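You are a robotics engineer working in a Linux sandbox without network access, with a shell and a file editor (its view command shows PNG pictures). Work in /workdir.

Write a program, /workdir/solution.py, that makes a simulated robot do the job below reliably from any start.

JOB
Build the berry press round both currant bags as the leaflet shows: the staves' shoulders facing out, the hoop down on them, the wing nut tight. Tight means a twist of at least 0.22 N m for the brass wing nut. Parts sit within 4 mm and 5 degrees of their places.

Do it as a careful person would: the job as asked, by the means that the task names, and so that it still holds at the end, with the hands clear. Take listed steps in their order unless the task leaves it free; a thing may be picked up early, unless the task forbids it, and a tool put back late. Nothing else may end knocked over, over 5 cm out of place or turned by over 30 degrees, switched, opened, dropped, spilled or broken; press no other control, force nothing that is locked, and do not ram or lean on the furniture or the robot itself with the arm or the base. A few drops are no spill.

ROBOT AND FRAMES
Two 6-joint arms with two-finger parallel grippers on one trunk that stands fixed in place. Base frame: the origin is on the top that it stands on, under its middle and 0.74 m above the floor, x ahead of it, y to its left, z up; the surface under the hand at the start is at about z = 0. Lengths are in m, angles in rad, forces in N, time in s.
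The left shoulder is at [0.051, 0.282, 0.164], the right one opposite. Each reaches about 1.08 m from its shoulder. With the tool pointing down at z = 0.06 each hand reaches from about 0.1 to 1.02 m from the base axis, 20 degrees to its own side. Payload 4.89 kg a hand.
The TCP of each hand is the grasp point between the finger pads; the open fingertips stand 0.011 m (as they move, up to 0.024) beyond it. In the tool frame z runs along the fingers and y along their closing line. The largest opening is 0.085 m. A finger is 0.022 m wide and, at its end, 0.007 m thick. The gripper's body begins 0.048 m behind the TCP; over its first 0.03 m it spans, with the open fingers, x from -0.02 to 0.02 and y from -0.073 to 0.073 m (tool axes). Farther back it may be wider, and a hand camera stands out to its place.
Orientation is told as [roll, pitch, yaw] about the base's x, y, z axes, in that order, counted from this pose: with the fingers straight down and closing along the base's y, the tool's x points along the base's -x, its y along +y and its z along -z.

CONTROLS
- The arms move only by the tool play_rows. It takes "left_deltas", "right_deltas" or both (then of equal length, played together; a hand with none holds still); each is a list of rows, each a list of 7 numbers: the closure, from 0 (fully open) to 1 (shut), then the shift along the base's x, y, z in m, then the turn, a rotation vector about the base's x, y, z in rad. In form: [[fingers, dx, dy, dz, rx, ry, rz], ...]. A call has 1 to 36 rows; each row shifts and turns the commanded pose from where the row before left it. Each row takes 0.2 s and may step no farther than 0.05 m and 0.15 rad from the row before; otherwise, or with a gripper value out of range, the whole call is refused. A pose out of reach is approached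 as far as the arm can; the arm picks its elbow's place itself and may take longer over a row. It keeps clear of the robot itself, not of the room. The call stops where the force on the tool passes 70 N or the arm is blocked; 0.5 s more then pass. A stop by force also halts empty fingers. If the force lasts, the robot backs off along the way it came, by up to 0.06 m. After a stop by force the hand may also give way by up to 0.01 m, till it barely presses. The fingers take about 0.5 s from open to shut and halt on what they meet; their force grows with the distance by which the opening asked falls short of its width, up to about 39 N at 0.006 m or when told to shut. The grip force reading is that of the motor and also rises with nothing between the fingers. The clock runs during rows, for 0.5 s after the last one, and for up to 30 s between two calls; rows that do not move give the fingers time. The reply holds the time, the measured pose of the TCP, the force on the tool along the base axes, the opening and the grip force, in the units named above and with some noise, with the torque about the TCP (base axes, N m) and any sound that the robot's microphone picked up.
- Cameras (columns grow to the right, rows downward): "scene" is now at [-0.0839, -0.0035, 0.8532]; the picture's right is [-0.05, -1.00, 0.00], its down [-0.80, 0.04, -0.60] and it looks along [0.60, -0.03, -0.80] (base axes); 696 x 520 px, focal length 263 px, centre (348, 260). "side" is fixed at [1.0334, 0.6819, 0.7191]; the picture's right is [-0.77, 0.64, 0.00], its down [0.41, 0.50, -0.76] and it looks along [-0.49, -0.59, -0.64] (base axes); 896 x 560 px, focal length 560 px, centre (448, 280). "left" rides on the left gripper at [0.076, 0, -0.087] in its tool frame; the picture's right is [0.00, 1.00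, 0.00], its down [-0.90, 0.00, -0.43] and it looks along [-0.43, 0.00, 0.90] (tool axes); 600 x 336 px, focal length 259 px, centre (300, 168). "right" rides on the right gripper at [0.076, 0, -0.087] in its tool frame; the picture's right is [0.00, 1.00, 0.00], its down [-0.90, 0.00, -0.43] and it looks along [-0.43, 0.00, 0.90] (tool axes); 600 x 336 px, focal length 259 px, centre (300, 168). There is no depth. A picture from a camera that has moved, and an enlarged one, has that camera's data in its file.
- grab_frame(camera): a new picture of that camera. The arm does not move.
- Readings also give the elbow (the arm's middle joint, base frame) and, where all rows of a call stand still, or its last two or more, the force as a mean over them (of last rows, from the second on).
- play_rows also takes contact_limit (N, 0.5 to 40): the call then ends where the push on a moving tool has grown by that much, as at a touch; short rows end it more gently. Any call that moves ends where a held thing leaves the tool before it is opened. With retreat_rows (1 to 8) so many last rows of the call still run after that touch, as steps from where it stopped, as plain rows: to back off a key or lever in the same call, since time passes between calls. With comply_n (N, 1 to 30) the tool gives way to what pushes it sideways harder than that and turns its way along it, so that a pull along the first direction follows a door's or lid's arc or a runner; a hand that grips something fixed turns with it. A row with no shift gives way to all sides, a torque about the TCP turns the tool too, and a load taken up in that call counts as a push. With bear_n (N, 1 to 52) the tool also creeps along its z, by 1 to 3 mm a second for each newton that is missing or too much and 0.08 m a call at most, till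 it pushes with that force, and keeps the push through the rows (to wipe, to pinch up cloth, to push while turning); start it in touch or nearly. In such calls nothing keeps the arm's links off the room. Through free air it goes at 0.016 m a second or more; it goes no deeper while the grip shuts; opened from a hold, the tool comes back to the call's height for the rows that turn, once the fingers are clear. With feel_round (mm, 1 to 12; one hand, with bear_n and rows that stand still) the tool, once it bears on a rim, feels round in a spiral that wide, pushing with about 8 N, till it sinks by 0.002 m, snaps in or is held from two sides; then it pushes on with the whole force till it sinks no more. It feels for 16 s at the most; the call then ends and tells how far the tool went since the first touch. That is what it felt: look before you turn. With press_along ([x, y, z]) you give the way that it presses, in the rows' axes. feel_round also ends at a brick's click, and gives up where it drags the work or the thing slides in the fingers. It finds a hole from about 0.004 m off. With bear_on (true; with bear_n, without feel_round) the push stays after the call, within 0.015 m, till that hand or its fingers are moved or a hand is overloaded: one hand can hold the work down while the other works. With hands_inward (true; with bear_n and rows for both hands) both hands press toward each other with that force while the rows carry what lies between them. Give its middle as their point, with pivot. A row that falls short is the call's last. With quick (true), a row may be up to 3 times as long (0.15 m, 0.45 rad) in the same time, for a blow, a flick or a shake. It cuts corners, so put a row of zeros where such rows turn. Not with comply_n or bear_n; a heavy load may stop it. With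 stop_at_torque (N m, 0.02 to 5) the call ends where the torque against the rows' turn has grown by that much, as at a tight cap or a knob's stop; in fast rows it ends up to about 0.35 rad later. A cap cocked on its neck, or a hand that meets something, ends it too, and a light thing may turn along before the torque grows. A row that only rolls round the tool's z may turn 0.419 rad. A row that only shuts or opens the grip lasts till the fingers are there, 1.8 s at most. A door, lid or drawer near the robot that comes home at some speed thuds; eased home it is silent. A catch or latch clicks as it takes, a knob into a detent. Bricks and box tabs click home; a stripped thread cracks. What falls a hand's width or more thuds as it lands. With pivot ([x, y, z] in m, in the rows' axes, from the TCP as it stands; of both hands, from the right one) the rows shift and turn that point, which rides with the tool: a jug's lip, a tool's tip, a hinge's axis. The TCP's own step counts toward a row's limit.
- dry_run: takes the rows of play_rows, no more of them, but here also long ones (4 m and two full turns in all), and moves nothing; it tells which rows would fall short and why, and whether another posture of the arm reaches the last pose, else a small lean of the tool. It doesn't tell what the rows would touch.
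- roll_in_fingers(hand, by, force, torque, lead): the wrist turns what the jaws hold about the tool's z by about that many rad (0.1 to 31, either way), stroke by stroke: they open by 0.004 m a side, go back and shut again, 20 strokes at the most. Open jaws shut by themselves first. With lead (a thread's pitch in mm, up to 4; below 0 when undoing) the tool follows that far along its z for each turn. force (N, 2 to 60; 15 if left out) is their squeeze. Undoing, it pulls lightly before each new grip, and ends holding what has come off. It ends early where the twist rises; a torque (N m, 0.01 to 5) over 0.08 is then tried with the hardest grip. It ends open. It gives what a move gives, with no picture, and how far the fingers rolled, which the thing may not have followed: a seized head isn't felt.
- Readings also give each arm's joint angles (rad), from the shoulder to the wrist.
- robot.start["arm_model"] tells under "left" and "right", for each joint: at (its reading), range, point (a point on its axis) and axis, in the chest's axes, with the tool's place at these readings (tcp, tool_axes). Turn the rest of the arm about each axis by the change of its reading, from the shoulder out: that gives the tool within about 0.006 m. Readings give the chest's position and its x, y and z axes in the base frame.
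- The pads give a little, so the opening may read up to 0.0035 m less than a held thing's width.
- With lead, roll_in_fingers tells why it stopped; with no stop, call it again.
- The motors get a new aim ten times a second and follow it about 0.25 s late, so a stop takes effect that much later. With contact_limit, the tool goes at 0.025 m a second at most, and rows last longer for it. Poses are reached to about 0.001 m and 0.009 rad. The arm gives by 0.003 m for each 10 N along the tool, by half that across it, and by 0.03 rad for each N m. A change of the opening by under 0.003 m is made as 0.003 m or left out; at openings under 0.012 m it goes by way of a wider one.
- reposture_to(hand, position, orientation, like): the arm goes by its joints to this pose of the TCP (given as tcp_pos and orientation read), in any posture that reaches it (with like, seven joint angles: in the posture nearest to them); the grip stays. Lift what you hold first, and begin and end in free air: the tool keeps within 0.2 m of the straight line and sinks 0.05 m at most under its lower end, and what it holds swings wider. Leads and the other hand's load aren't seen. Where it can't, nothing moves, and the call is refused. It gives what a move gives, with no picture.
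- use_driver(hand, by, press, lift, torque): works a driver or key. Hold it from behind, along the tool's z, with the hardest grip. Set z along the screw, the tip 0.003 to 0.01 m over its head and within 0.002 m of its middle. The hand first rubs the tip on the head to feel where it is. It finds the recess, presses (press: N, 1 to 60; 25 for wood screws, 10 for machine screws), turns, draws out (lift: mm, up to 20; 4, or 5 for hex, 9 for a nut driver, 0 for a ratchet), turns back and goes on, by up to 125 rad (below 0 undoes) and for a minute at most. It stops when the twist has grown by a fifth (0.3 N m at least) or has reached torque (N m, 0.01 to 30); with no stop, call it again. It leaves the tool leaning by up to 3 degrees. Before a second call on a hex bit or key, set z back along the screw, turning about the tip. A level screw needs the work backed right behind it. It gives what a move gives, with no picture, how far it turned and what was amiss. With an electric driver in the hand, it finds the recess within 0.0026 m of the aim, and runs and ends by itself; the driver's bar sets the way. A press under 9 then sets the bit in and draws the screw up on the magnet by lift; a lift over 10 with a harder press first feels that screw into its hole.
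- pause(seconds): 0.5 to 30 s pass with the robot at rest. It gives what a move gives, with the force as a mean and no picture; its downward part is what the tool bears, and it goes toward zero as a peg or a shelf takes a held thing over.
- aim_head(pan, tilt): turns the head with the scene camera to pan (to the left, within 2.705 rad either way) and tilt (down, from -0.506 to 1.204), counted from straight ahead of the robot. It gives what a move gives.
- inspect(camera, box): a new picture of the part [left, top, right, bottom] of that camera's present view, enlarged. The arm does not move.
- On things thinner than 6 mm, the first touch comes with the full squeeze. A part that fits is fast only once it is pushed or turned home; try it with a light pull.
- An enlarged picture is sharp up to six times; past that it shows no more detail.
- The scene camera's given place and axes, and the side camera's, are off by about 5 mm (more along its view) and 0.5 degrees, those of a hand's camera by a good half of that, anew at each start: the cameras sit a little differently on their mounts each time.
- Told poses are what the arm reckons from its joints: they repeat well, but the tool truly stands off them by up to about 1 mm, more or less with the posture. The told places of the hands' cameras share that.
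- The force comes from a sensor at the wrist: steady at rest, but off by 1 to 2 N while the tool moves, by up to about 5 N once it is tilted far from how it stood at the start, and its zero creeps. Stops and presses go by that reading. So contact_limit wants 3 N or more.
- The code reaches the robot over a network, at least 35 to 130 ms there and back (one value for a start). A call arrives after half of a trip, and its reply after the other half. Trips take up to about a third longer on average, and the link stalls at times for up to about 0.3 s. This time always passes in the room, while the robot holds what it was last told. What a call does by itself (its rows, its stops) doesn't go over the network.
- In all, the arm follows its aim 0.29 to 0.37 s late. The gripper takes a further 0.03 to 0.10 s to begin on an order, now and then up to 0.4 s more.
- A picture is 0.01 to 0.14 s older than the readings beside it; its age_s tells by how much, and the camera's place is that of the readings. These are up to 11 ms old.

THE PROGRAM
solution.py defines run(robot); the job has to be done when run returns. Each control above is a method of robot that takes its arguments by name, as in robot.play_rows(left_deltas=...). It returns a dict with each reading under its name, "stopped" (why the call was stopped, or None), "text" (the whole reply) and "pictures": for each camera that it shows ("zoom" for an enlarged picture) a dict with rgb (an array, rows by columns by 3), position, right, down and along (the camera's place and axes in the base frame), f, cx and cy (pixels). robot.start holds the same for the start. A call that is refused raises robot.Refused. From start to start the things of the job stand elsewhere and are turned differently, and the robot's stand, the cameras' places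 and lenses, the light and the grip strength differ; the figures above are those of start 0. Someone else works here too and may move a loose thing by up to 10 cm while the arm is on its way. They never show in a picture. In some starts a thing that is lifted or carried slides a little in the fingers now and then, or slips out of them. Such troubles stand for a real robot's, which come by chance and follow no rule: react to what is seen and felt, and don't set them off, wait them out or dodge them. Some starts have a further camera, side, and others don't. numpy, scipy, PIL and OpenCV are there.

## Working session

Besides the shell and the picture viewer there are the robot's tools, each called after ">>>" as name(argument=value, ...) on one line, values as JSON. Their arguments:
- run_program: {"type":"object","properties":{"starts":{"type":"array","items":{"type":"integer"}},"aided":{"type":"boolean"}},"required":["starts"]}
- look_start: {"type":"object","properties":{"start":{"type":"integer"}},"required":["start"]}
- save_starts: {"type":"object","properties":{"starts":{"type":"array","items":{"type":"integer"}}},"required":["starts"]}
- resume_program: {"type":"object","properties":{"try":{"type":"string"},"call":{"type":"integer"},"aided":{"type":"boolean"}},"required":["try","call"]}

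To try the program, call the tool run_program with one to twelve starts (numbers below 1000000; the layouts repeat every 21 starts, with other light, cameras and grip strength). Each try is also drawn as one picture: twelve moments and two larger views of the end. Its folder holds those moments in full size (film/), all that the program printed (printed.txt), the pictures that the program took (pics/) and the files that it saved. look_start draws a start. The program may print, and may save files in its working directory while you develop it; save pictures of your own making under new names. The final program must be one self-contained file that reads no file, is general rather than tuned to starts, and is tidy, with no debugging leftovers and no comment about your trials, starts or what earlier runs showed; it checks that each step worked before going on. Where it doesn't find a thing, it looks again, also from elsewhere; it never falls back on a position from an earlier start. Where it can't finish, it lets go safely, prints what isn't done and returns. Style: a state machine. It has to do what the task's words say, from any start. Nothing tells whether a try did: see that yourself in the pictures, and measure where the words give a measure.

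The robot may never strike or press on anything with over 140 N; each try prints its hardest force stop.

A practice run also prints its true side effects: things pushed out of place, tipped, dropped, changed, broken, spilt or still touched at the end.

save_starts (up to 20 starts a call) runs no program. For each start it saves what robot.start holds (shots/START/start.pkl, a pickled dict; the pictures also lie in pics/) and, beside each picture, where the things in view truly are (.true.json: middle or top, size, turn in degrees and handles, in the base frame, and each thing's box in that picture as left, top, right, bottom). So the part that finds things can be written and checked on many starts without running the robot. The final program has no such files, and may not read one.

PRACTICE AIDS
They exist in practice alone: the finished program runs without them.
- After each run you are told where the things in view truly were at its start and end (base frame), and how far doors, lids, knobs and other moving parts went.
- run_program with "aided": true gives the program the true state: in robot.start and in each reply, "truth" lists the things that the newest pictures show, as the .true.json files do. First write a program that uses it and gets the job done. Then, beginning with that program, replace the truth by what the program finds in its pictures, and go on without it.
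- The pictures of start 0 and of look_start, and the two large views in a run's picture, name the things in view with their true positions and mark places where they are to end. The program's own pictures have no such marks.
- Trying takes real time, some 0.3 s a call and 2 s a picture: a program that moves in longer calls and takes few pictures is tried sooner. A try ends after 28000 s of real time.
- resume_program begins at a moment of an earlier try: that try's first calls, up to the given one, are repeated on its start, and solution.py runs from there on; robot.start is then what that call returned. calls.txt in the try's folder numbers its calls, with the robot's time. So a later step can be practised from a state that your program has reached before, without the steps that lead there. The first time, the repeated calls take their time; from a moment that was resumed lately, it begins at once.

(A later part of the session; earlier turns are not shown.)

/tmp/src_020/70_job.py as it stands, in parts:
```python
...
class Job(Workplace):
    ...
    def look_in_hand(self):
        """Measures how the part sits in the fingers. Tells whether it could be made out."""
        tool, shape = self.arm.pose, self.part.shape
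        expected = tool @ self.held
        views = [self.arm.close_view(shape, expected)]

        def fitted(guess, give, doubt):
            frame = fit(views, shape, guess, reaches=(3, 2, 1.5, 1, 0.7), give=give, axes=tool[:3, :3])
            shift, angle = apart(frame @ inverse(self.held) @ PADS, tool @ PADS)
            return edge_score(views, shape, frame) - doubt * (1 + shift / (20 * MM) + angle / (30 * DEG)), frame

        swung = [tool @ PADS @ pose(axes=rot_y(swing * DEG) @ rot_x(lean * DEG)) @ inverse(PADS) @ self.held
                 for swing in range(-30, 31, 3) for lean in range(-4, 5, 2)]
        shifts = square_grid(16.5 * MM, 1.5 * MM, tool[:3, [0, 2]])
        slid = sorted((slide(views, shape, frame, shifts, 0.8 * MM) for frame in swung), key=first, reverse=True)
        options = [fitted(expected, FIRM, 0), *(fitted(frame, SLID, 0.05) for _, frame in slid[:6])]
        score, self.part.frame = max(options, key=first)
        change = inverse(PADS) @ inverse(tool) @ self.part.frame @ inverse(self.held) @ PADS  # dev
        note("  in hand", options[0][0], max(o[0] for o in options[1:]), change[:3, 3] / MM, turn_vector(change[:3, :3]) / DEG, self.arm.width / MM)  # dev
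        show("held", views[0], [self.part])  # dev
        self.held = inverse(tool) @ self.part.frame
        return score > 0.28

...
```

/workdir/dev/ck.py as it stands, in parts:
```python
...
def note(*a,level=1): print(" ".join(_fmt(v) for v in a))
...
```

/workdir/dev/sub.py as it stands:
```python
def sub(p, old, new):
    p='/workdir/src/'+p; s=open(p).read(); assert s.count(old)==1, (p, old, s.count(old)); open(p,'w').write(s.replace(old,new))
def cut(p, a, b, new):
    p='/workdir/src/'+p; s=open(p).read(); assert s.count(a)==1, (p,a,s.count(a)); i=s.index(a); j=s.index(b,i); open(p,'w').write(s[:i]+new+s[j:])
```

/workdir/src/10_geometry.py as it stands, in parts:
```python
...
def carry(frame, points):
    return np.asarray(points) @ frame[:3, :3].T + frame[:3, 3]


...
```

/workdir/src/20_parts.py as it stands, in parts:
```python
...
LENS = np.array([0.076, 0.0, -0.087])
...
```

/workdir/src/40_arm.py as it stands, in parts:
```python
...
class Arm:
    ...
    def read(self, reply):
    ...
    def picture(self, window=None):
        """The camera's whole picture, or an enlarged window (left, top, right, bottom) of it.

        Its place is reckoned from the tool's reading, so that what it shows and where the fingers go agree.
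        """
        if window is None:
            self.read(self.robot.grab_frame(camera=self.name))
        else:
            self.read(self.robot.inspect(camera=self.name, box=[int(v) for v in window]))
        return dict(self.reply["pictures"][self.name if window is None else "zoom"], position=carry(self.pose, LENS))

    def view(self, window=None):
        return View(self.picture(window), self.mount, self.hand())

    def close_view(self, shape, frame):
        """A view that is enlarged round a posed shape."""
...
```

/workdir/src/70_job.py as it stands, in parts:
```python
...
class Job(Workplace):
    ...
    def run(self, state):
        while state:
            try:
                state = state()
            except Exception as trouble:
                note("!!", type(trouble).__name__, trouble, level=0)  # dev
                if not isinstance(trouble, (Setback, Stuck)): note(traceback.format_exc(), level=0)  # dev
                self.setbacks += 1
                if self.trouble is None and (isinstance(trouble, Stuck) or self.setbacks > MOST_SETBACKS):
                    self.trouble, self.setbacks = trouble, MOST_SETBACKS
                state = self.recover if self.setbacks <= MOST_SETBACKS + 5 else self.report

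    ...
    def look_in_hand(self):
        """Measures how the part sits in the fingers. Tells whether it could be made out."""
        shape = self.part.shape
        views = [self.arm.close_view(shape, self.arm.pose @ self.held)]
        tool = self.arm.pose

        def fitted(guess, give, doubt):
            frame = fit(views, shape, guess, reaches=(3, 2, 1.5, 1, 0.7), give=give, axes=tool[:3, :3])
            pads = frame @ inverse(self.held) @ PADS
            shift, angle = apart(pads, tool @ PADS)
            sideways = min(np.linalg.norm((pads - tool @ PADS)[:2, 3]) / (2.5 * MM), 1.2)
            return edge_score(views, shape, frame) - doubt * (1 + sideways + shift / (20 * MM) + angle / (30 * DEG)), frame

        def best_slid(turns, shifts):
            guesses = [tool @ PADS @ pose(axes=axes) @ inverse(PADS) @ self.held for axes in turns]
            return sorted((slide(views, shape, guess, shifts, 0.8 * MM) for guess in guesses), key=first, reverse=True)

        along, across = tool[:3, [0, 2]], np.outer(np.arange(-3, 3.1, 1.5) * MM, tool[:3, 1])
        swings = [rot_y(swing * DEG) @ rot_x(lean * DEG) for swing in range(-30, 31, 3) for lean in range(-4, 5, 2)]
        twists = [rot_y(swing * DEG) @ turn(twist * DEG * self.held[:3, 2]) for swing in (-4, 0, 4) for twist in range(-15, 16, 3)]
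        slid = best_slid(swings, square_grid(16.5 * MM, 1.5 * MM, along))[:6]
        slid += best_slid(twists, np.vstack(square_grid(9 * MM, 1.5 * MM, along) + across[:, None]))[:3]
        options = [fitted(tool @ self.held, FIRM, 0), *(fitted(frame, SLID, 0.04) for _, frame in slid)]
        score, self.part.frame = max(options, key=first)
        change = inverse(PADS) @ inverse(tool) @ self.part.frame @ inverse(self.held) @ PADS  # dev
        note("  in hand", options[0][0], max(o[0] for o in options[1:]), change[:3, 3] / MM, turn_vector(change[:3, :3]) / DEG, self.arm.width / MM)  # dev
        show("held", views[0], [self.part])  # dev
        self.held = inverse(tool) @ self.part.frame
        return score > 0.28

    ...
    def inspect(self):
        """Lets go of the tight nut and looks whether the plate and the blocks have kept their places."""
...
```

>>> run_program(starts=[65,66,67,68,69,70,71])

```text
start 65: the program ran to its end; ended at 92 s after 60 calls; force stops 0; side effects: none; picture: runs/036_start65/film.png
truly, at the start (base frame, m): red press base middle [0.509, 0.033, 0.099], turned 85.0 degrees; oak press stave middle [0.32, -0.366, 0.009], turned -7.0 degrees; oak press stave middle [0.528, -0.277, 0.056], turned -179.0 degrees; oak press stave middle [0.403, -0.251, 0.056], turned -180.0 degrees; oak press stave middle [0.329, -0.142, 0.015], turned 96.0 degrees; oak press stave middle [0.403, -0.139, 0.056], turned -180.0 degrees; oak press stave middle [0.529, -0.455, 0.009], turned 98.0 degrees; oak press stave middle [0.617, -0.147, 0.056], turned -19.0 degrees; oak press stave middle [0.346, -0.231, 0.048], turned -94.0 degrees; oak press stave middle [0.468, -0.195, 0.056], turned 0.0 degrees; oak press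 stave middle [0.468, -0.139, 0.056], turned 0.0 degrees; muslin currant bag middle [0.547, -0.181, 0.043], turned 90.0 degrees; half-round press board middle [0.623, 0.506, 0.019], turned 41.0 degrees; dark press block middle [0.43, 0.51, 0.018], turned 50.0 degrees; muslin currant bag middle [0.574, -0.346, 0.043], turned 9.0 degrees; half-round press board middle [0.662, 0.226, 0.02], turned -164.0 degrees
truly, at the end (base frame, m): red press base middle [0.509, 0.033, 0.099], turned 85.0 degrees; oak press stave middle [0.32, -0.366, 0.009], turned -7.0 degrees; oak press stave middle [0.528, -0.277, 0.056], turned -179.0 degrees; oak press stave middle [0.403, -0.251, 0.056], turned -180.0 degrees; oak press stave middle [0.329, -0.146, 0.015], turned 101.0 degrees; oak press stave middle [0.403, -0.139, 0.056], turned -180.0 degrees; oak press stave middle [0.529, -0.455, 0.009], turned 98.0 degrees; oak press stave middle [0.617, -0.147, 0.056], turned -19.0 degrees; oak press stave middle [0.346, -0.231, 0.048], turned -94.0 degrees; oak press stave middle [0.468, -0.195, 0.056], turned 0.0 degrees; oak press stave middle [0.468, -0.139, 0.056], turned 0.0 degrees; muslin currant bag middle [0.547, -0.181, 0.043], turned 90.0 degrees; half-round press board middle [0.623, 0.506, 0.019], turned 41.0 degrees; dark press block middle [0.43, 0.51, 0.018], turned 50.0 degrees; muslin currant bag middle [0.574, -0.346, 0.043], turned 9.0 degrees; half-round press board middle [0.662, 0.226, 0.02], turned -164.0 degrees
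^^^^^^^^^^^^^^^^^^
  File "solution.py", line 664, in read
    axes = Rotation.from_euler("xyz", reply[self.name + "_orientation"]).as_matrix() @ DOWN
                                      ~~~~~^^^^^^^^^^^^^^^^^^^^^^^^^^^^
KeyError: 'right_orientation'

!! KeyError 'right_orientation'
Traceback (most recent call last):
  File "solution.py", line 1846, in run
    state = state()
  File "solution.py", line 1880, in survey
    self.arm, views = arm, self.survey_views(arm)
                           ~~~~~~~~~~~~~~~~~^^^^^
  File "solution.py", line 1689, in survey_views
    views = [arm.wide_view() for x, y, aim in SURVEY
             ~~~~~~~~~~~~~^^
  File "solution.py", line 753, in wide_view
    tiles = [[self.picture((u, v, u + 250, v + 140)) for u in (50, 300)] for v in (0, 140)]
              ~~~~~~~~~~~~^^^^^^^^^^^^^^^^^^^^^^^^^^
  File "solution.py", line 735, in picture
    self.read(self.robot.inspect(camera=self.name, box=[int(v) for v in window]))
    ~~~~~~~~~^^^^^^^^^^^^^^^^^^^^^^^^^^^^^^^^^^^^^^^^^^^^^^^^^^^^^^^^^^^^^^^^^^^^
  File "solution.py", line 664, in read
    axes = Rotation.from_euler("xyz", reply[self.name + "_orientation"]).as_matrix() @ DOWN
                                      ~~~~~^^^^^^^^^^^^^^^^^^^^^^^^^^^^
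KeyError: 'right_orientation'

!! KeyError 'right_orientation'
Traceback (most recent call last):
  File "solution.py", line 1846, in run
    state = state()
  File "solution.py", line 1880, in survey
    self.arm, views = arm, self.survey_views(arm)
                           ~~~~~~~~~~~~~~~~~^^^^^
  File "solution.py", line 1689, in survey_views
    views = [arm.wide_view() for x, y, aim in SURVEY
             ~~~~~~~~~~~~~^^
  File "solution.py", line 753, in wide_view
    tiles = [[self.picture((u, v, u + 250, v + 140)) for u in (50, 300)] for v in (0, 140)]
              ~~~~~~~~~~~~^^^^^^^^^^^^^^^^^^^^^^^^^^
  File "solution.py", line 735, in picture
    self.read(self.robot.inspect(camera=self.name, box=[int(v) for v in window]))
    ~~~~~~~~~^^^^^^^^^^^^^^^^^^^^^^^^^^^^^^^^^^^^^^^^^^^^^^^^^^^^^^^^^^^^^^^^^^^^
  File "solution.py", line 664, in read
    axes = Rotation.from_euler("xyz", reply[self.name + "_orientation"]).as_matrix() @ DOWN
                                      ~~~~~^^^^^^^^^^^^^^^^^^^^^^^^^^^^
KeyError: 'right_orientation'

Not done: fitting the bag, fitting the stave, fitting the hoop, fitting the board, fitting the block, fitting the plate, fitting the nut, tightening the nut ('right_orientation').

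start 66: the program ran to its end; ended at 88 s after 59 calls; force stops 0; side effects: none; picture: runs/036_start66/film.png
truly, at the start (base frame, m): red press base middle [0.487, 0.082, 0.099], turned 93.0 degrees; oak press stave middle [0.305, -0.315, 0.009], turned -91.0 degrees; oak press stave middle [0.597, -0.07, 0.056], turned 24.0 degrees; oak press stave middle [0.402, -0.205, 0.056], turned 180.0 degrees; oak press stave middle [0.362, -0.091, 0.048], turned 170.0 degrees; oak press stave middle [0.3, -0.184, 0.009], turned 1.0 degrees; oak press stave middle [0.499, -0.253, 0.056], turned -79.0 degrees; oak press stave middle [0.607, -0.3, 0.056], turned -105.0 degrees; oak press stave middle [0.467, -0.205, 0.056], turned 0.0 degrees; oak press stave middle [0.402, -0.101, 0.056], turned 2.0 degrees; oak press stave middle [0.35, -0.229, 0.048], turned -21.0 degrees; muslin currant bag middle [0.556, -0.156, 0.043], turned -91.0 degrees; half-round press board middle [0.637, 0.556, 0.022], turned 48.0 degrees; dark press block middle [0.465, 0.561, 0.018], turned -53.0 degrees; muslin currant bag middle [0.55, -0.275, 0.043], turned -90.0 degrees; half-round press board middle [0.623, 0.323, 0.022], turned -85.0 degrees
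truly, at the end (base frame, m): red press base middle [0.487, 0.082, 0.099], turned 93.0 degrees; oak press stave middle [0.305, -0.315, 0.009], turned -91.0 degrees; oak press stave middle [0.597, -0.07, 0.056], turned 24.0 degrees; oak press stave middle [0.402, -0.205, 0.056], turned 180.0 degrees; oak press stave middle [0.362, -0.091, 0.048], turned 170.0 degrees; oak press stave middle [0.304, -0.188, 0.009], turned 63.0 degrees; oak press stave middle [0.499, -0.253, 0.056], turned -79.0 degrees; oak press stave middle [0.607, -0.3, 0.056], turned -105.0 degrees; oak press stave middle [0.467, -0.205, 0.056], turned 0.0 degrees; oak press stave middle [0.402, -0.101, 0.056], turned 2.0 degrees; oak press stave middle [0.35, -0.229, 0.048], turned -21.0 degrees; muslin currant bag middle [0.556, -0.156, 0.043], turned -91.0 degrees; half-round press board middle [0.637, 0.556, 0.022], turned 48.0 degrees; dark press block middle [0.465, 0.561, 0.018], turned -53.0 degrees; muslin currant bag middle [0.55, -0.275, 0.043], turned -90.0 degrees; half-round press board middle [0.623, 0.323, 0.022], turned -85.0 degrees
^^^^^^^^^^^^^^^^^^
  File "solution.py", line 664, in read
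    axes = Rotation.from_euler("xyz", reply[self.name + "_orientation"]).as_matrix() @ DOWN
                                      ~~~~~^^^^^^^^^^^^^^^^^^^^^^^^^^^^
KeyError: 'right_orientation'

!! KeyError 'right_orientation'
Traceback (most recent call last):
  File "solution.py", line 1846, in run
    state = state()
  File "solution.py", line 1880, in survey
    self.arm, views = arm, self.survey_views(arm)
                           ~~~~~~~~~~~~~~~~~^^^^^
  File "solution.py", line 1689, in survey_views
    views = [arm.wide_view() for x, y, aim in SURVEY
             ~~~~~~~~~~~~~^^
  File "solution.py", line 753, in wide_view
    tiles = [[self.picture((u, v, u + 250, v + 140)) for u in (50, 300)] for v in (0, 140)]
              ~~~~~~~~~~~~^^^^^^^^^^^^^^^^^^^^^^^^^^
  File "solution.py", line 735, in picture
    self.read(self.robot.inspect(camera=self.name, box=[int(v) for v in window]))
    ~~~~~~~~~^^^^^^^^^^^^^^^^^^^^^^^^^^^^^^^^^^^^^^^^^^^^^^^^^^^^^^^^^^^^^^^^^^^^
  File "solution.py", line 664, in read
    axes = Rotation.from_euler("xyz", reply[self.name + "_orientation"]).as_matrix() @ DOWN
                                      ~~~~~^^^^^^^^^^^^^^^^^^^^^^^^^^^^
KeyError: 'right_orientation'

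!! KeyError 'right_orientation'
Traceback (most recent call last):
  File "solution.py", line 1846, in run
    state = state()
  File "solution.py", line 1880, in survey
    self.arm, views = arm, self.survey_views(arm)
                           ~~~~~~~~~~~~~~~~~^^^^^
  File "solution.py", line 1689, in survey_views
    views = [arm.wide_view() for x, y, aim in SURVEY
             ~~~~~~~~~~~~~^^
  File "solution.py", line 753, in wide_view
    tiles = [[self.picture((u, v, u + 250, v + 140)) for u in (50, 300)] for v in (0, 140)]
              ~~~~~~~~~~~~^^^^^^^^^^^^^^^^^^^^^^^^^^
  File "solution.py", line 735, in picture
    self.read(self.robot.inspect(camera=self.name, box=[int(v) for v in window]))
    ~~~~~~~~~^^^^^^^^^^^^^^^^^^^^^^^^^^^^^^^^^^^^^^^^^^^^^^^^^^^^^^^^^^^^^^^^^^^^
  File "solution.py", line 664, in read
    axes = Rotation.from_euler("xyz", reply[self.name + "_orientation"]).as_matrix() @ DOWN
                                      ~~~~~^^^^^^^^^^^^^^^^^^^^^^^^^^^^
KeyError: 'right_orientation'

Not done: fitting the bag, fitting the stave, fitting the hoop, fitting the board, fitting the block, fitting the plate, fitting the nut, tightening the nut ('right_orientation').

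start 67: the program ran to its end; ended at 94 s after 60 calls; force stops 0; side effects: none; picture: runs/036_start67/film.png
truly, at the start (base frame, m): red press base middle [0.465, -0.021, 0.099], turned 85.0 degrees; oak press stave middle [0.629, -0.22, 0.056], turned 130.0 degrees; oak press stave middle [0.558, -0.445, 0.056], turned 156.0 degrees; oak press stave middle [0.402, -0.305, 0.056], turned 180.0 degrees; oak press stave middle [0.31, -0.244, 0.009], turned -5.0 degrees; oak press stave middle [0.344, -0.317, 0.048], turned -92.0 degrees; oak press stave middle [0.503, -0.378, 0.056], turned -1.0 degrees; oak press stave middle [0.454, -0.513, 0.015], turned -9.0 degrees; oak press stave middle [0.467, -0.305, 0.056], turned 0.0 degrees; oak press stave middle [0.467, -0.249, 0.056], turned 0.0 degrees; oak press stave middle [0.467, -0.193, 0.056], turned 0.0 degrees; muslin currant bag middle [0.546, -0.235, 0.043], turned 90.0 degrees; half-round press board middle [0.578, 0.434, 0.022], turned -85.0 degrees; dark press block middle [0.447, 0.43, 0.02], turned 116.0 degrees; muslin currant bag middle [0.614, -0.389, 0.043], turned -2.0 degrees; half-round press board middle [0.648, 0.187, 0.021], turned 78.0 degrees
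truly, at the end (base frame, m): red press base middle [0.465, -0.021, 0.099], turned 85.0 degrees; oak press stave middle [0.629, -0.22, 0.056], turned 130.0 degrees; oak press stave middle [0.558, -0.445, 0.056], turned 156.0 degrees; oak press stave middle [0.402, -0.305, 0.056], turned 180.0 degrees; oak press stave middle [0.31, -0.244, 0.009], turned -5.0 degrees; oak press stave middle [0.344, -0.317, 0.048], turned -92.0 degrees; oak press stave middle [0.503, -0.378, 0.056], turned -1.0 degrees; oak press stave middle [0.454, -0.513, 0.015], turned -9.0 degrees; oak press stave middle [0.467, -0.305, 0.056], turned 0.0 degrees; oak press stave middle [0.467, -0.249, 0.056], turned 0.0 degrees; oak press stave middle [0.467, -0.193, 0.056], turned 0.0 degrees; muslin currant bag middle [0.546, -0.235, 0.043], turned 90.0 degrees; half-round press board middle [0.578, 0.434, 0.022], turned -85.0 degrees; dark press block middle [0.447, 0.43, 0.02], turned 116.0 degrees; muslin currant bag middle [0.614, -0.389, 0.043], turned -2.0 degrees; half-round press board middle [0.648, 0.187, 0.021], turned 78.0 degrees
^^^^^^^^^^^^^^^^^^
  File "solution.py", line 664, in read
    axes = Rotation.from_euler("xyz", reply[self.name + "_orientation"]).as_matrix() @ DOWN
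                                      ~~~~~^^^^^^^^^^^^^^^^^^^^^^^^^^^^
KeyError: 'right_orientation'

!! KeyError 'right_orientation'
Traceback (most recent call last):
  File "solution.py", line 1846, in run
    state = state()
  File "solution.py", line 1880, in survey
    self.arm, views = arm, self.survey_views(arm)
                           ~~~~~~~~~~~~~~~~~^^^^^
  File "solution.py", line 1689, in survey_views
    views = [arm.wide_view() for x, y, aim in SURVEY
             ~~~~~~~~~~~~~^^
  File "solution.py", line 753, in wide_view
    tiles = [[self.picture((u, v, u + 250, v + 140)) for u in (50, 300)] for v in (0, 140)]
              ~~~~~~~~~~~~^^^^^^^^^^^^^^^^^^^^^^^^^^
  File "solution.py", line 735, in picture
    self.read(self.robot.inspect(camera=self.name, box=[int(v) for v in window]))
    ~~~~~~~~~^^^^^^^^^^^^^^^^^^^^^^^^^^^^^^^^^^^^^^^^^^^^^^^^^^^^^^^^^^^^^^^^^^^^
  File "solution.py", line 664, in read
    axes = Rotation.from_euler("xyz", reply[self.name + "_orientation"]).as_matrix() @ DOWN
                                      ~~~~~^^^^^^^^^^^^^^^^^^^^^^^^^^^^
KeyError: 'right_orientation'

!! KeyError 'right_orientation'
Traceback (most recent call last):
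  File "solution.py", line 1846, in run
    state = state()
  File "solution.py", line 1880, in survey
    self.arm, views = arm, self.survey_views(arm)
                           ~~~~~~~~~~~~~~~~~^^^^^
  File "solution.py", line 1689, in survey_views
    views = [arm.wide_view() for x, y, aim in SURVEY
             ~~~~~~~~~~~~~^^
  File "solution.py", line 753, in wide_view
    tiles = [[self.picture((u, v, u + 250, v + 140)) for u in (50, 300)] for v in (0, 140)]
              ~~~~~~~~~~~~^^^^^^^^^^^^^^^^^^^^^^^^^^
  File "solution.py", line 735, in picture
    self.read(self.robot.inspect(camera=self.name, box=[int(v) for v in window]))
    ~~~~~~~~~^^^^^^^^^^^^^^^^^^^^^^^^^^^^^^^^^^^^^^^^^^^^^^^^^^^^^^^^^^^^^^^^^^^^
  File "solution.py", line 664, in read
    axes = Rotation.from_euler("xyz", reply[self.name + "_orientation"]).as_matrix() @ DOWN
                                      ~~~~~^^^^^^^^^^^^^^^^^^^^^^^^^^^^
KeyError: 'right_orientation'

Not done: fitting the bag, fitting the stave, fitting the hoop, fitting the board, fitting the block, fitting the plate, fitting the nut, tightening the nut ('right_orientation').

start 68: the program ran to its end; ended at 43 s after 39 calls; force stops 0; side effects: none; picture: runs/036_start68/film.png
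truly, at the start (base frame, m): red press base middle [0.464, 0.081, 0.099], turned 92.0 degrees; oak press stave middle [0.503, -0.417, 0.015], turned -21.0 degrees; oak press stave middle [0.402, -0.261, 0.056], turned -180.0 degrees; oak press stave middle [0.342, -0.083, 0.048], turned 132.0 degrees; oak press stave middle [0.326, -0.221, 0.009], turned -39.0 degrees; oak press stave middle [0.343, -0.136, 0.048], turned 31.0 degrees; oak press stave middle [0.437, -0.336, 0.056], turned 0.0 degrees; oak press stave middle [0.502, -0.191, 0.056], turned 3.0 degrees; oak press stave middle [0.467, -0.205, 0.056], turned 0.0 degrees; oak press stave middle [0.467, -0.149, 0.056], turned 0.0 degrees; oak press stave middle [0.467, -0.093, 0.056], turned 0.0 degrees; muslin currant bag middle [0.552, -0.1, 0.043], turned -178.0 degrees; half-round press board middle [0.634, 0.547, 0.022], turned -34.0 degrees; dark press block middle [0.409, 0.568, 0.016], turned -90.0 degrees; muslin currant bag middle [0.645, -0.313, 0.043], turned 0.0 degrees; half-round press board middle [0.649, 0.305, 0.02], turned -11.0 degrees
truly, at the end (base frame, m): red press base middle [0.464, 0.081, 0.099], turned 92.0 degrees; oak press stave middle [0.503, -0.417, 0.015], turned -21.0 degrees; oak press stave middle [0.402, -0.261, 0.056], turned -180.0 degrees; oak press stave middle [0.342, -0.083, 0.048], turned 132.0 degrees; oak press stave middle [0.326, -0.221, 0.009], turned -39.0 degrees; oak press stave middle [0.343, -0.136, 0.048], turned 31.0 degrees; oak press stave middle [0.437, -0.336, 0.056], turned 0.0 degrees; oak press stave middle [0.502, -0.191, 0.056], turned 3.0 degrees; oak press stave middle [0.467, -0.205, 0.056], turned 0.0 degrees; oak press stave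 middle [0.467, -0.149, 0.056], turned 0.0 degrees; oak press stave middle [0.467, -0.093, 0.056], turned 0.0 degrees; muslin currant bag middle [0.552, -0.1, 0.043], turned -178.0 degrees; half-round press board middle [0.634, 0.547, 0.022], turned -34.0 degrees; dark press block middle [0.409, 0.568, 0.016], turned -90.0 degrees; muslin currant bag middle [0.645, -0.313, 0.043], turned 0.0 degrees; half-round press board middle [0.649, 0.305, 0.02], turned -11.0 degrees
^^^^^^^^^^^^^^^^^^
  File "solution.py", line 664, in read
    axes = Rotation.from_euler("xyz", reply[self.name + "_orientation"]).as_matrix() @ DOWN
                                      ~~~~~^^^^^^^^^^^^^^^^^^^^^^^^^^^^
KeyError: 'right_orientation'

!! KeyError 'right_orientation'
Traceback (most recent call last):
  File "solution.py", line 1846, in run
    state = state()
  File "solution.py", line 1880, in survey
    self.arm, views = arm, self.survey_views(arm)
                           ~~~~~~~~~~~~~~~~~^^^^^
  File "solution.py", line 1689, in survey_views
    views = [arm.wide_view() for x, y, aim in SURVEY
             ~~~~~~~~~~~~~^^
  File "solution.py", line 753, in wide_view
    tiles = [[self.picture((u, v, u + 250, v + 140)) for u in (50, 300)] for v in (0, 140)]
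              ~~~~~~~~~~~~^^^^^^^^^^^^^^^^^^^^^^^^^^
  File "solution.py", line 735, in picture
    self.read(self.robot.inspect(camera=self.name, box=[int(v) for v in window]))
    ~~~~~~~~~^^^^^^^^^^^^^^^^^^^^^^^^^^^^^^^^^^^^^^^^^^^^^^^^^^^^^^^^^^^^^^^^^^^^
  File "solution.py", line 664, in read
    axes = Rotation.from_euler("xyz", reply[self.name + "_orientation"]).as_matrix() @ DOWN
                                      ~~~~~^^^^^^^^^^^^^^^^^^^^^^^^^^^^
KeyError: 'right_orientation'

!! KeyError 'right_orientation'
Traceback (most recent call last):
  File "solution.py", line 1846, in run
    state = state()
  File "solution.py", line 1880, in survey
    self.arm, views = arm, self.survey_views(arm)
                           ~~~~~~~~~~~~~~~~~^^^^^
  File "solution.py", line 1689, in survey_views
    views = [arm.wide_view() for x, y, aim in SURVEY
             ~~~~~~~~~~~~~^^
  File "solution.py", line 753, in wide_view
    tiles = [[self.picture((u, v, u + 250, v + 140)) for u in (50, 300)] for v in (0, 140)]
              ~~~~~~~~~~~~^^^^^^^^^^^^^^^^^^^^^^^^^^
  File "solution.py", line 735, in picture
    self.read(self.robot.inspect(camera=self.name, box=[int(v) for v in window]))
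    ~~~~~~~~~^^^^^^^^^^^^^^^^^^^^^^^^^^^^^^^^^^^^^^^^^^^^^^^^^^^^^^^^^^^^^^^^^^^^
  File "solution.py", line 664, in read
    axes = Rotation.from_euler("xyz", reply[self.name + "_orientation"]).as_matrix() @ DOWN
                                      ~~~~~^^^^^^^^^^^^^^^^^^^^^^^^^^^^
KeyError: 'right_orientation'

Not done: fitting the bag, fitting the stave, fitting the hoop, fitting the board, fitting the block, fitting the plate, fitting the nut, tightening the nut ('right_orientation').

start 69: the program ran to its end; ended at 45 s after 39 calls; force stops 0; side effects: none; picture: runs/036_start69/film.png
truly, at the start (base frame, m): red press base middle [0.472, -0.1, 0.099], turned 90.0 degrees; oak press stave middle [0.444, -0.62, 0.009], turned 90.0 degrees; oak press stave middle [0.432, -0.539, 0.056], turned -41.0 degrees; oak press stave middle [0.346, -0.42, 0.048], turned -53.0 degrees; oak press stave middle [0.348, -0.361, 0.048], turned 101.0 degrees; oak press stave middle [0.402, -0.293, 0.056], turned -180.0 degrees; oak press stave middle [0.533, -0.475, 0.056], turned 134.0 degrees; oak press stave middle [0.529, -0.397, 0.056], turned 116.0 degrees; oak press stave middle [0.467, -0.405, 0.056], turned 0.0 degrees; oak press stave middle [0.467, -0.349, 0.056], turned 0.0 degrees; oak press stave middle [0.346, -0.27, 0.048], turned 133.0 degrees; muslin currant bag middle [0.572, -0.261, 0.043], turned -19.0 degrees; half-round press board middle [0.615, 0.333, 0.022], turned 15.0 degrees; dark press block middle [0.439, 0.361, 0.018], turned 40.0 degrees; muslin currant bag middle [0.57, -0.565, 0.041], turned 103.0 degrees; half-round press board middle [0.634, 0.064, 0.022], turned -83.0 degrees
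truly, at the end (base frame, m): red press base middle [0.472, -0.1, 0.099], turned 90.0 degrees; oak press stave middle [0.444, -0.62, 0.009], turned 90.0 degrees; oak press stave middle [0.432, -0.539, 0.056], turned -41.0 degrees; oak press stave middle [0.346, -0.42, 0.048], turned -53.0 degrees; oak press stave middle [0.348, -0.361, 0.048], turned 101.0 degrees; oak press stave middle [0.402, -0.293, 0.056], turned -180.0 degrees; oak press stave middle [0.533, -0.475, 0.056], turned 134.0 degrees; oak press stave middle [0.529, -0.397, 0.056], turned 116.0 degrees; oak press stave middle [0.467, -0.405, 0.056], turned 0.0 degrees; oak press stave middle [0.467, -0.349, 0.056], turned 0.0 degrees; oak press stave middle [0.346, -0.27, 0.048], turned 133.0 degrees; muslin currant bag middle [0.572, -0.261, 0.043], turned -19.0 degrees; half-round press board middle [0.615, 0.333, 0.022], turned 15.0 degrees; dark press block middle [0.439, 0.361, 0.018], turned 40.0 degrees; muslin currant bag middle [0.57, -0.565, 0.041], turned 103.0 degrees; half-round press board middle [0.634, 0.064, 0.022], turned -83.0 degrees
^^^^^^^^^^^^^^^^^^
  File "solution.py", line 664, in read
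    axes = Rotation.from_euler("xyz", reply[self.name + "_orientation"]).as_matrix() @ DOWN
                                      ~~~~~^^^^^^^^^^^^^^^^^^^^^^^^^^^^
KeyError: 'right_orientation'

!! KeyError 'right_orientation'
Traceback (most recent call last):
  File "solution.py", line 1846, in run
    state = state()
  File "solution.py", line 1880, in survey
    self.arm, views = arm, self.survey_views(arm)
                           ~~~~~~~~~~~~~~~~~^^^^^
  File "solution.py", line 1689, in survey_views
    views = [arm.wide_view() for x, y, aim in SURVEY
             ~~~~~~~~~~~~~^^
  File "solution.py", line 753, in wide_view
    tiles = [[self.picture((u, v, u + 250, v + 140)) for u in (50, 300)] for v in (0, 140)]
              ~~~~~~~~~~~~^^^^^^^^^^^^^^^^^^^^^^^^^^
  File "solution.py", line 735, in picture
    self.read(self.robot.inspect(camera=self.name, box=[int(v) for v in window]))
    ~~~~~~~~~^^^^^^^^^^^^^^^^^^^^^^^^^^^^^^^^^^^^^^^^^^^^^^^^^^^^^^^^^^^^^^^^^^^^
  File "solution.py", line 664, in read
    axes = Rotation.from_euler("xyz", reply[self.name + "_orientation"]).as_matrix() @ DOWN
                                      ~~~~~^^^^^^^^^^^^^^^^^^^^^^^^^^^^
KeyError: 'right_orientation'

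!! KeyError 'right_orientation'
Traceback (most recent call last):
  File "solution.py", line 1846, in run
    state = state()
  File "solution.py", line 1880, in survey
    self.arm, views = arm, self.survey_views(arm)
                           ~~~~~~~~~~~~~~~~~^^^^^
  File "solution.py", line 1689, in survey_views
    views = [arm.wide_view() for x, y, aim in SURVEY
             ~~~~~~~~~~~~~^^
  File "solution.py", line 753, in wide_view
    tiles = [[self.picture((u, v, u + 250, v + 140)) for u in (50, 300)] for v in (0, 140)]
              ~~~~~~~~~~~~^^^^^^^^^^^^^^^^^^^^^^^^^^
  File "solution.py", line 735, in picture
    self.read(self.robot.inspect(camera=self.name, box=[int(v) for v in window]))
    ~~~~~~~~~^^^^^^^^^^^^^^^^^^^^^^^^^^^^^^^^^^^^^^^^^^^^^^^^^^^^^^^^^^^^^^^^^^^^
  File "solution.py", line 664, in read
    axes = Rotation.from_euler("xyz", reply[self.name + "_orientation"]).as_matrix() @ DOWN
                                      ~~~~~^^^^^^^^^^^^^^^^^^^^^^^^^^^^
KeyError: 'right_orientation'

Not done: fitting the bag, fitting the stave, fitting the hoop, fitting the board, fitting the block, fitting the plate, fitting the nut, tightening the nut ('right_orientation').

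start 70: the program ran to its end; ended at 99 s after 60 calls; force stops 0; side effects: none; picture: runs/036_start70/film.png
truly, at the start (base frame, m): red press base middle [0.466, 0.09, 0.099], turned 91.0 degrees; oak press stave middle [0.547, -0.279, 0.056], turned -83.0 degrees; oak press stave middle [0.607, -0.178, 0.056], turned 21.0 degrees; oak press stave middle [0.402, -0.205, 0.056], turned -180.0 degrees; oak press stave middle [0.354, -0.204, 0.048], turned 144.0 degrees; oak press stave middle [0.402, -0.093, 0.056], turned -180.0 degrees; oak press stave middle [0.513, -0.082, 0.056], turned 166.0 degrees; oak press stave middle [0.457, -0.408, 0.015], turned -1.0 degrees; oak press stave middle [0.467, -0.205, 0.056], turned 0.0 degrees; oak press stave middle [0.467, -0.149, 0.056], turned 0.0 degrees; oak press stave middle [0.467, -0.093, 0.056], turned 0.0 degrees; muslin currant bag middle [0.539, -0.197, 0.043], turned -93.0 degrees; half-round press board middle [0.577, 0.571, 0.019], turned -6.0 degrees; dark press block middle [0.418, 0.537, 0.02], turned -96.0 degrees; muslin currant bag middle [0.67, -0.31, 0.039], turned -115.0 degrees; half-round press board middle [0.649, 0.342, 0.019], turned -100.0 degrees
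truly, at the end (base frame, m): red press base middle [0.466, 0.09, 0.099], turned 91.0 degrees; oak press stave middle [0.547, -0.279, 0.056], turned -83.0 degrees; oak press stave middle [0.607, -0.178, 0.056], turned 21.0 degrees; oak press stave middle [0.402, -0.205, 0.056], turned -180.0 degrees; oak press stave middle [0.354, -0.204, 0.048], turned 144.0 degrees; oak press stave middle [0.402, -0.093, 0.056], turned -180.0 degrees; oak press stave middle [0.513, -0.082, 0.056], turned 166.0 degrees; oak press stave middle [0.457, -0.408, 0.015], turned -1.0 degrees; oak press stave middle [0.467, -0.205, 0.056], turned 0.0 degrees; oak press stave middle [0.467, -0.149, 0.056], turned 0.0 degrees; oak press stave middle [0.467, -0.093, 0.056], turned 0.0 degrees; muslin currant bag middle [0.539, -0.197, 0.043], turned -93.0 degrees; half-round press board middle [0.577, 0.571, 0.019], turned -6.0 degrees; dark press block middle [0.418, 0.537, 0.02], turned -96.0 degrees; muslin currant bag middle [0.67, -0.31, 0.039], turned -115.0 degrees; half-round press board middle [0.649, 0.342, 0.019], turned -100.0 degrees
^^^^^^^^^^^^^^^^^^
  File "solution.py", line 664, in read
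    axes = Rotation.from_euler("xyz", reply[self.name + "_orientation"]).as_matrix() @ DOWN
                                      ~~~~~^^^^^^^^^^^^^^^^^^^^^^^^^^^^
KeyError: 'right_orientation'

!! KeyError 'right_orientation'
Traceback (most recent call last):
  File "solution.py", line 1846, in run
    state = state()
  File "solution.py", line 1880, in survey
    self.arm, views = arm, self.survey_views(arm)
                           ~~~~~~~~~~~~~~~~~^^^^^
  File "solution.py", line 1689, in survey_views
    views = [arm.wide_view() for x, y, aim in SURVEY
             ~~~~~~~~~~~~~^^
  File "solution.py", line 753, in wide_view
    tiles = [[self.picture((u, v, u + 250, v + 140)) for u in (50, 300)] for v in (0, 140)]
              ~~~~~~~~~~~~^^^^^^^^^^^^^^^^^^^^^^^^^^
  File "solution.py", line 735, in picture
    self.read(self.robot.inspect(camera=self.name, box=[int(v) for v in window]))
    ~~~~~~~~~^^^^^^^^^^^^^^^^^^^^^^^^^^^^^^^^^^^^^^^^^^^^^^^^^^^^^^^^^^^^^^^^^^^^
  File "solution.py", line 664, in read
    axes = Rotation.from_euler("xyz", reply[self.name + "_orientation"]).as_matrix() @ DOWN
                                      ~~~~~^^^^^^^^^^^^^^^^^^^^^^^^^^^^
KeyError: 'right_orientation'

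!! KeyError 'right_orientation'
Traceback (most recent call last):
  File "solution.py", line 1846, in run
    state = state()
  File "solution.py", line 1880, in survey
    self.arm, views = arm, self.survey_views(arm)
                           ~~~~~~~~~~~~~~~~~^^^^^
  File "solution.py", line 1689, in survey_views
    views = [arm.wide_view() for x, y, aim in SURVEY
             ~~~~~~~~~~~~~^^
  File "solution.py", line 753, in wide_view
    tiles = [[self.picture((u, v, u + 250, v + 140)) for u in (50, 300)] for v in (0, 140)]
              ~~~~~~~~~~~~^^^^^^^^^^^^^^^^^^^^^^^^^^
  File "solution.py", line 735, in picture
    self.read(self.robot.inspect(camera=self.name, box=[int(v) for v in window]))
    ~~~~~~~~~^^^^^^^^^^^^^^^^^^^^^^^^^^^^^^^^^^^^^^^^^^^^^^^^^^^^^^^^^^^^^^^^^^^^
  File "solution.py", line 664, in read
    axes = Rotation.from_euler("xyz", reply[self.name + "_orientation"]).as_matrix() @ DOWN
                                      ~~~~~^^^^^^^^^^^^^^^^^^^^^^^^^^^^
KeyError: 'right_orientation'

Not done: fitting the bag, fitting the stave, fitting the hoop, fitting the board, fitting the block, fitting the plate, fitting the nut, tightening the nut ('right_orientation').

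start 71: the program ran to its end; ended at 97 s after 59 calls; force stops 0; side effects: none; picture: runs/036_start71/film.png
truly, at the start (base frame, m): red press base middle [0.482, -0.055, 0.099], turned 90.0 degrees; oak press stave middle [0.402, -0.467, 0.056], turned 180.0 degrees; oak press stave middle [0.538, -0.289, 0.056], turned -172.0 degrees; oak press stave middle [0.322, -0.227, 0.048], turned 94.0 degrees; oak press stave middle [0.402, -0.299, 0.056], turned 180.0 degrees; oak press stave middle [0.353, -0.291, 0.048], turned -105.0 degrees; oak press stave middle [0.519, -0.489, 0.056], turned 170.0 degrees; oak press stave middle [0.623, -0.454, 0.056], turned 153.0 degrees; oak press stave middle [0.347, -0.345, 0.048], turned -74.0 degrees; oak press stave middle [0.467, -0.299, 0.056], turned 0.0 degrees; oak press stave middle [0.434, -0.242, 0.056], turned 102.0 degrees; muslin currant bag middle [0.62, -0.225, 0.043], turned -150.0 degrees; half-round press board middle [0.617, 0.388, 0.022], turned 55.0 degrees; dark press block middle [0.397, 0.389, 0.02], turned 15.0 degrees; muslin currant bag middle [0.517, -0.384, 0.043], turned 108.0 degrees; half-round press board middle [0.609, 0.183, 0.022], turned -90.0 degrees
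truly, at the end (base frame, m): red press base middle [0.482, -0.055, 0.099], turned 90.0 degrees; oak press stave middle [0.402, -0.467, 0.056], turned 180.0 degrees; oak press stave middle [0.538, -0.289, 0.056], turned -172.0 degrees; oak press stave middle [0.322, -0.227, 0.048], turned 94.0 degrees; oak press stave middle [0.402, -0.299, 0.056], turned 180.0 degrees; oak press stave middle [0.353, -0.291, 0.048], turned -105.0 degrees; oak press stave middle [0.519, -0.489, 0.056], turned 170.0 degrees; oak press stave middle [0.623, -0.454, 0.056], turned 153.0 degrees; oak press stave middle [0.347, -0.345, 0.048], turned -74.0 degrees; oak press stave middle [0.467, -0.299, 0.056], turned 0.0 degrees; oak press stave middle [0.434, -0.242, 0.056], turned 102.0 degrees; muslin currant bag middle [0.62, -0.225, 0.043], turned -150.0 degrees; half-round press board middle [0.617, 0.388, 0.022], turned 55.0 degrees; dark press block middle [0.397, 0.389, 0.02], turned 15.0 degrees; muslin currant bag middle [0.517, -0.384, 0.043], turned 108.0 degrees; half-round press board middle [0.609, 0.183, 0.022], turned -90.0 degrees
^^^^^^^^^^^^^^^^^^
  File "solution.py", line 664, in read
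    axes = Rotation.from_euler("xyz", reply[self.name + "_orientation"]).as_matrix() @ DOWN
                                      ~~~~~^^^^^^^^^^^^^^^^^^^^^^^^^^^^
KeyError: 'right_orientation'

!! KeyError 'right_orientation'
Traceback (most recent call last):
  File "solution.py", line 1846, in run
    state = state()
  File "solution.py", line 1880, in survey
    self.arm, views = arm, self.survey_views(arm)
                           ~~~~~~~~~~~~~~~~~^^^^^
  File "solution.py", line 1689, in survey_views
    views = [arm.wide_view() for x, y, aim in SURVEY
             ~~~~~~~~~~~~~^^
  File "solution.py", line 753, in wide_view
    tiles = [[self.picture((u, v, u + 250, v + 140)) for u in (50, 300)] for v in (0, 140)]
              ~~~~~~~~~~~~^^^^^^^^^^^^^^^^^^^^^^^^^^
  File "solution.py", line 735, in picture
    self.read(self.robot.inspect(camera=self.name, box=[int(v) for v in window]))
    ~~~~~~~~~^^^^^^^^^^^^^^^^^^^^^^^^^^^^^^^^^^^^^^^^^^^^^^^^^^^^^^^^^^^^^^^^^^^^
  File "solution.py", line 664, in read
    axes = Rotation.from_euler("xyz", reply[self.name + "_orientation"]).as_matrix() @ DOWN
                                      ~~~~~^^^^^^^^^^^^^^^^^^^^^^^^^^^^
KeyError: 'right_orientation'

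!! KeyError 'right_orientation'
Traceback (most recent call last):
  File "solution.py", line 1846, in run
    state = state()
  File "solution.py", line 1880, in survey
    self.arm, views = arm, self.survey_views(arm)
                           ~~~~~~~~~~~~~~~~~^^^^^
  File "solution.py", line 1689, in survey_views
    views = [arm.wide_view() for x, y, aim in SURVEY
             ~~~~~~~~~~~~~^^
  File "solution.py", line 753, in wide_view
    tiles = [[self.picture((u, v, u + 250, v + 140)) for u in (50, 300)] for v in (0, 140)]
              ~~~~~~~~~~~~^^^^^^^^^^^^^^^^^^^^^^^^^^
  File "solution.py", line 735, in picture
    self.read(self.robot.inspect(camera=self.name, box=[int(v) for v in window]))
    ~~~~~~~~~^^^^^^^^^^^^^^^^^^^^^^^^^^^^^^^^^^^^^^^^^^^^^^^^^^^^^^^^^^^^^^^^^^^^
  File "solution.py", line 664, in read
    axes = Rotation.from_euler("xyz", reply[self.name + "_orientation"]).as_matrix() @ DOWN
                                      ~~~~~^^^^^^^^^^^^^^^^^^^^^^^^^^^^
KeyError: 'right_orientation'

Not done: fitting the bag, fitting the stave, fitting the hoop, fitting the board, fitting the block, fitting the plate, fitting the nut, tightening the nut ('right_orientation').
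```

```bash
cd /workdir && python - <<'EOF'
exec(open('dev/sub.py').read())
cut('40_arm.py','''        if window is None:
            self.read(''','    def view(self','''        if window is None:
            picture = self.robot.grab_frame(camera=self.name)["pictures"][self.name]
        else:
            picture = self.robot.inspect(camera=self.name, box=[int(v) for v in window])["pictures"]["zoom"]
        return dict(picture, position=carry(self.pose, LENS))

''')
sub('70_job.py','''        shape = self.part.shape
        views = [self.arm.close_view(shape, self.arm.pose @ self.held)]
        tool = self.arm.pose
''','''        tool, shape = self.arm.pose, self.part.shape
        views = [self.arm.close_view(shape, tool @ self.held)]
''')
sub('70_job.py','note(traceback.format_exc(), level=0)','note(traceback.format_exc(), level=int(self.setbacks > 0))')
EOF
./build.sh
```

```text
2457 solution.py
```

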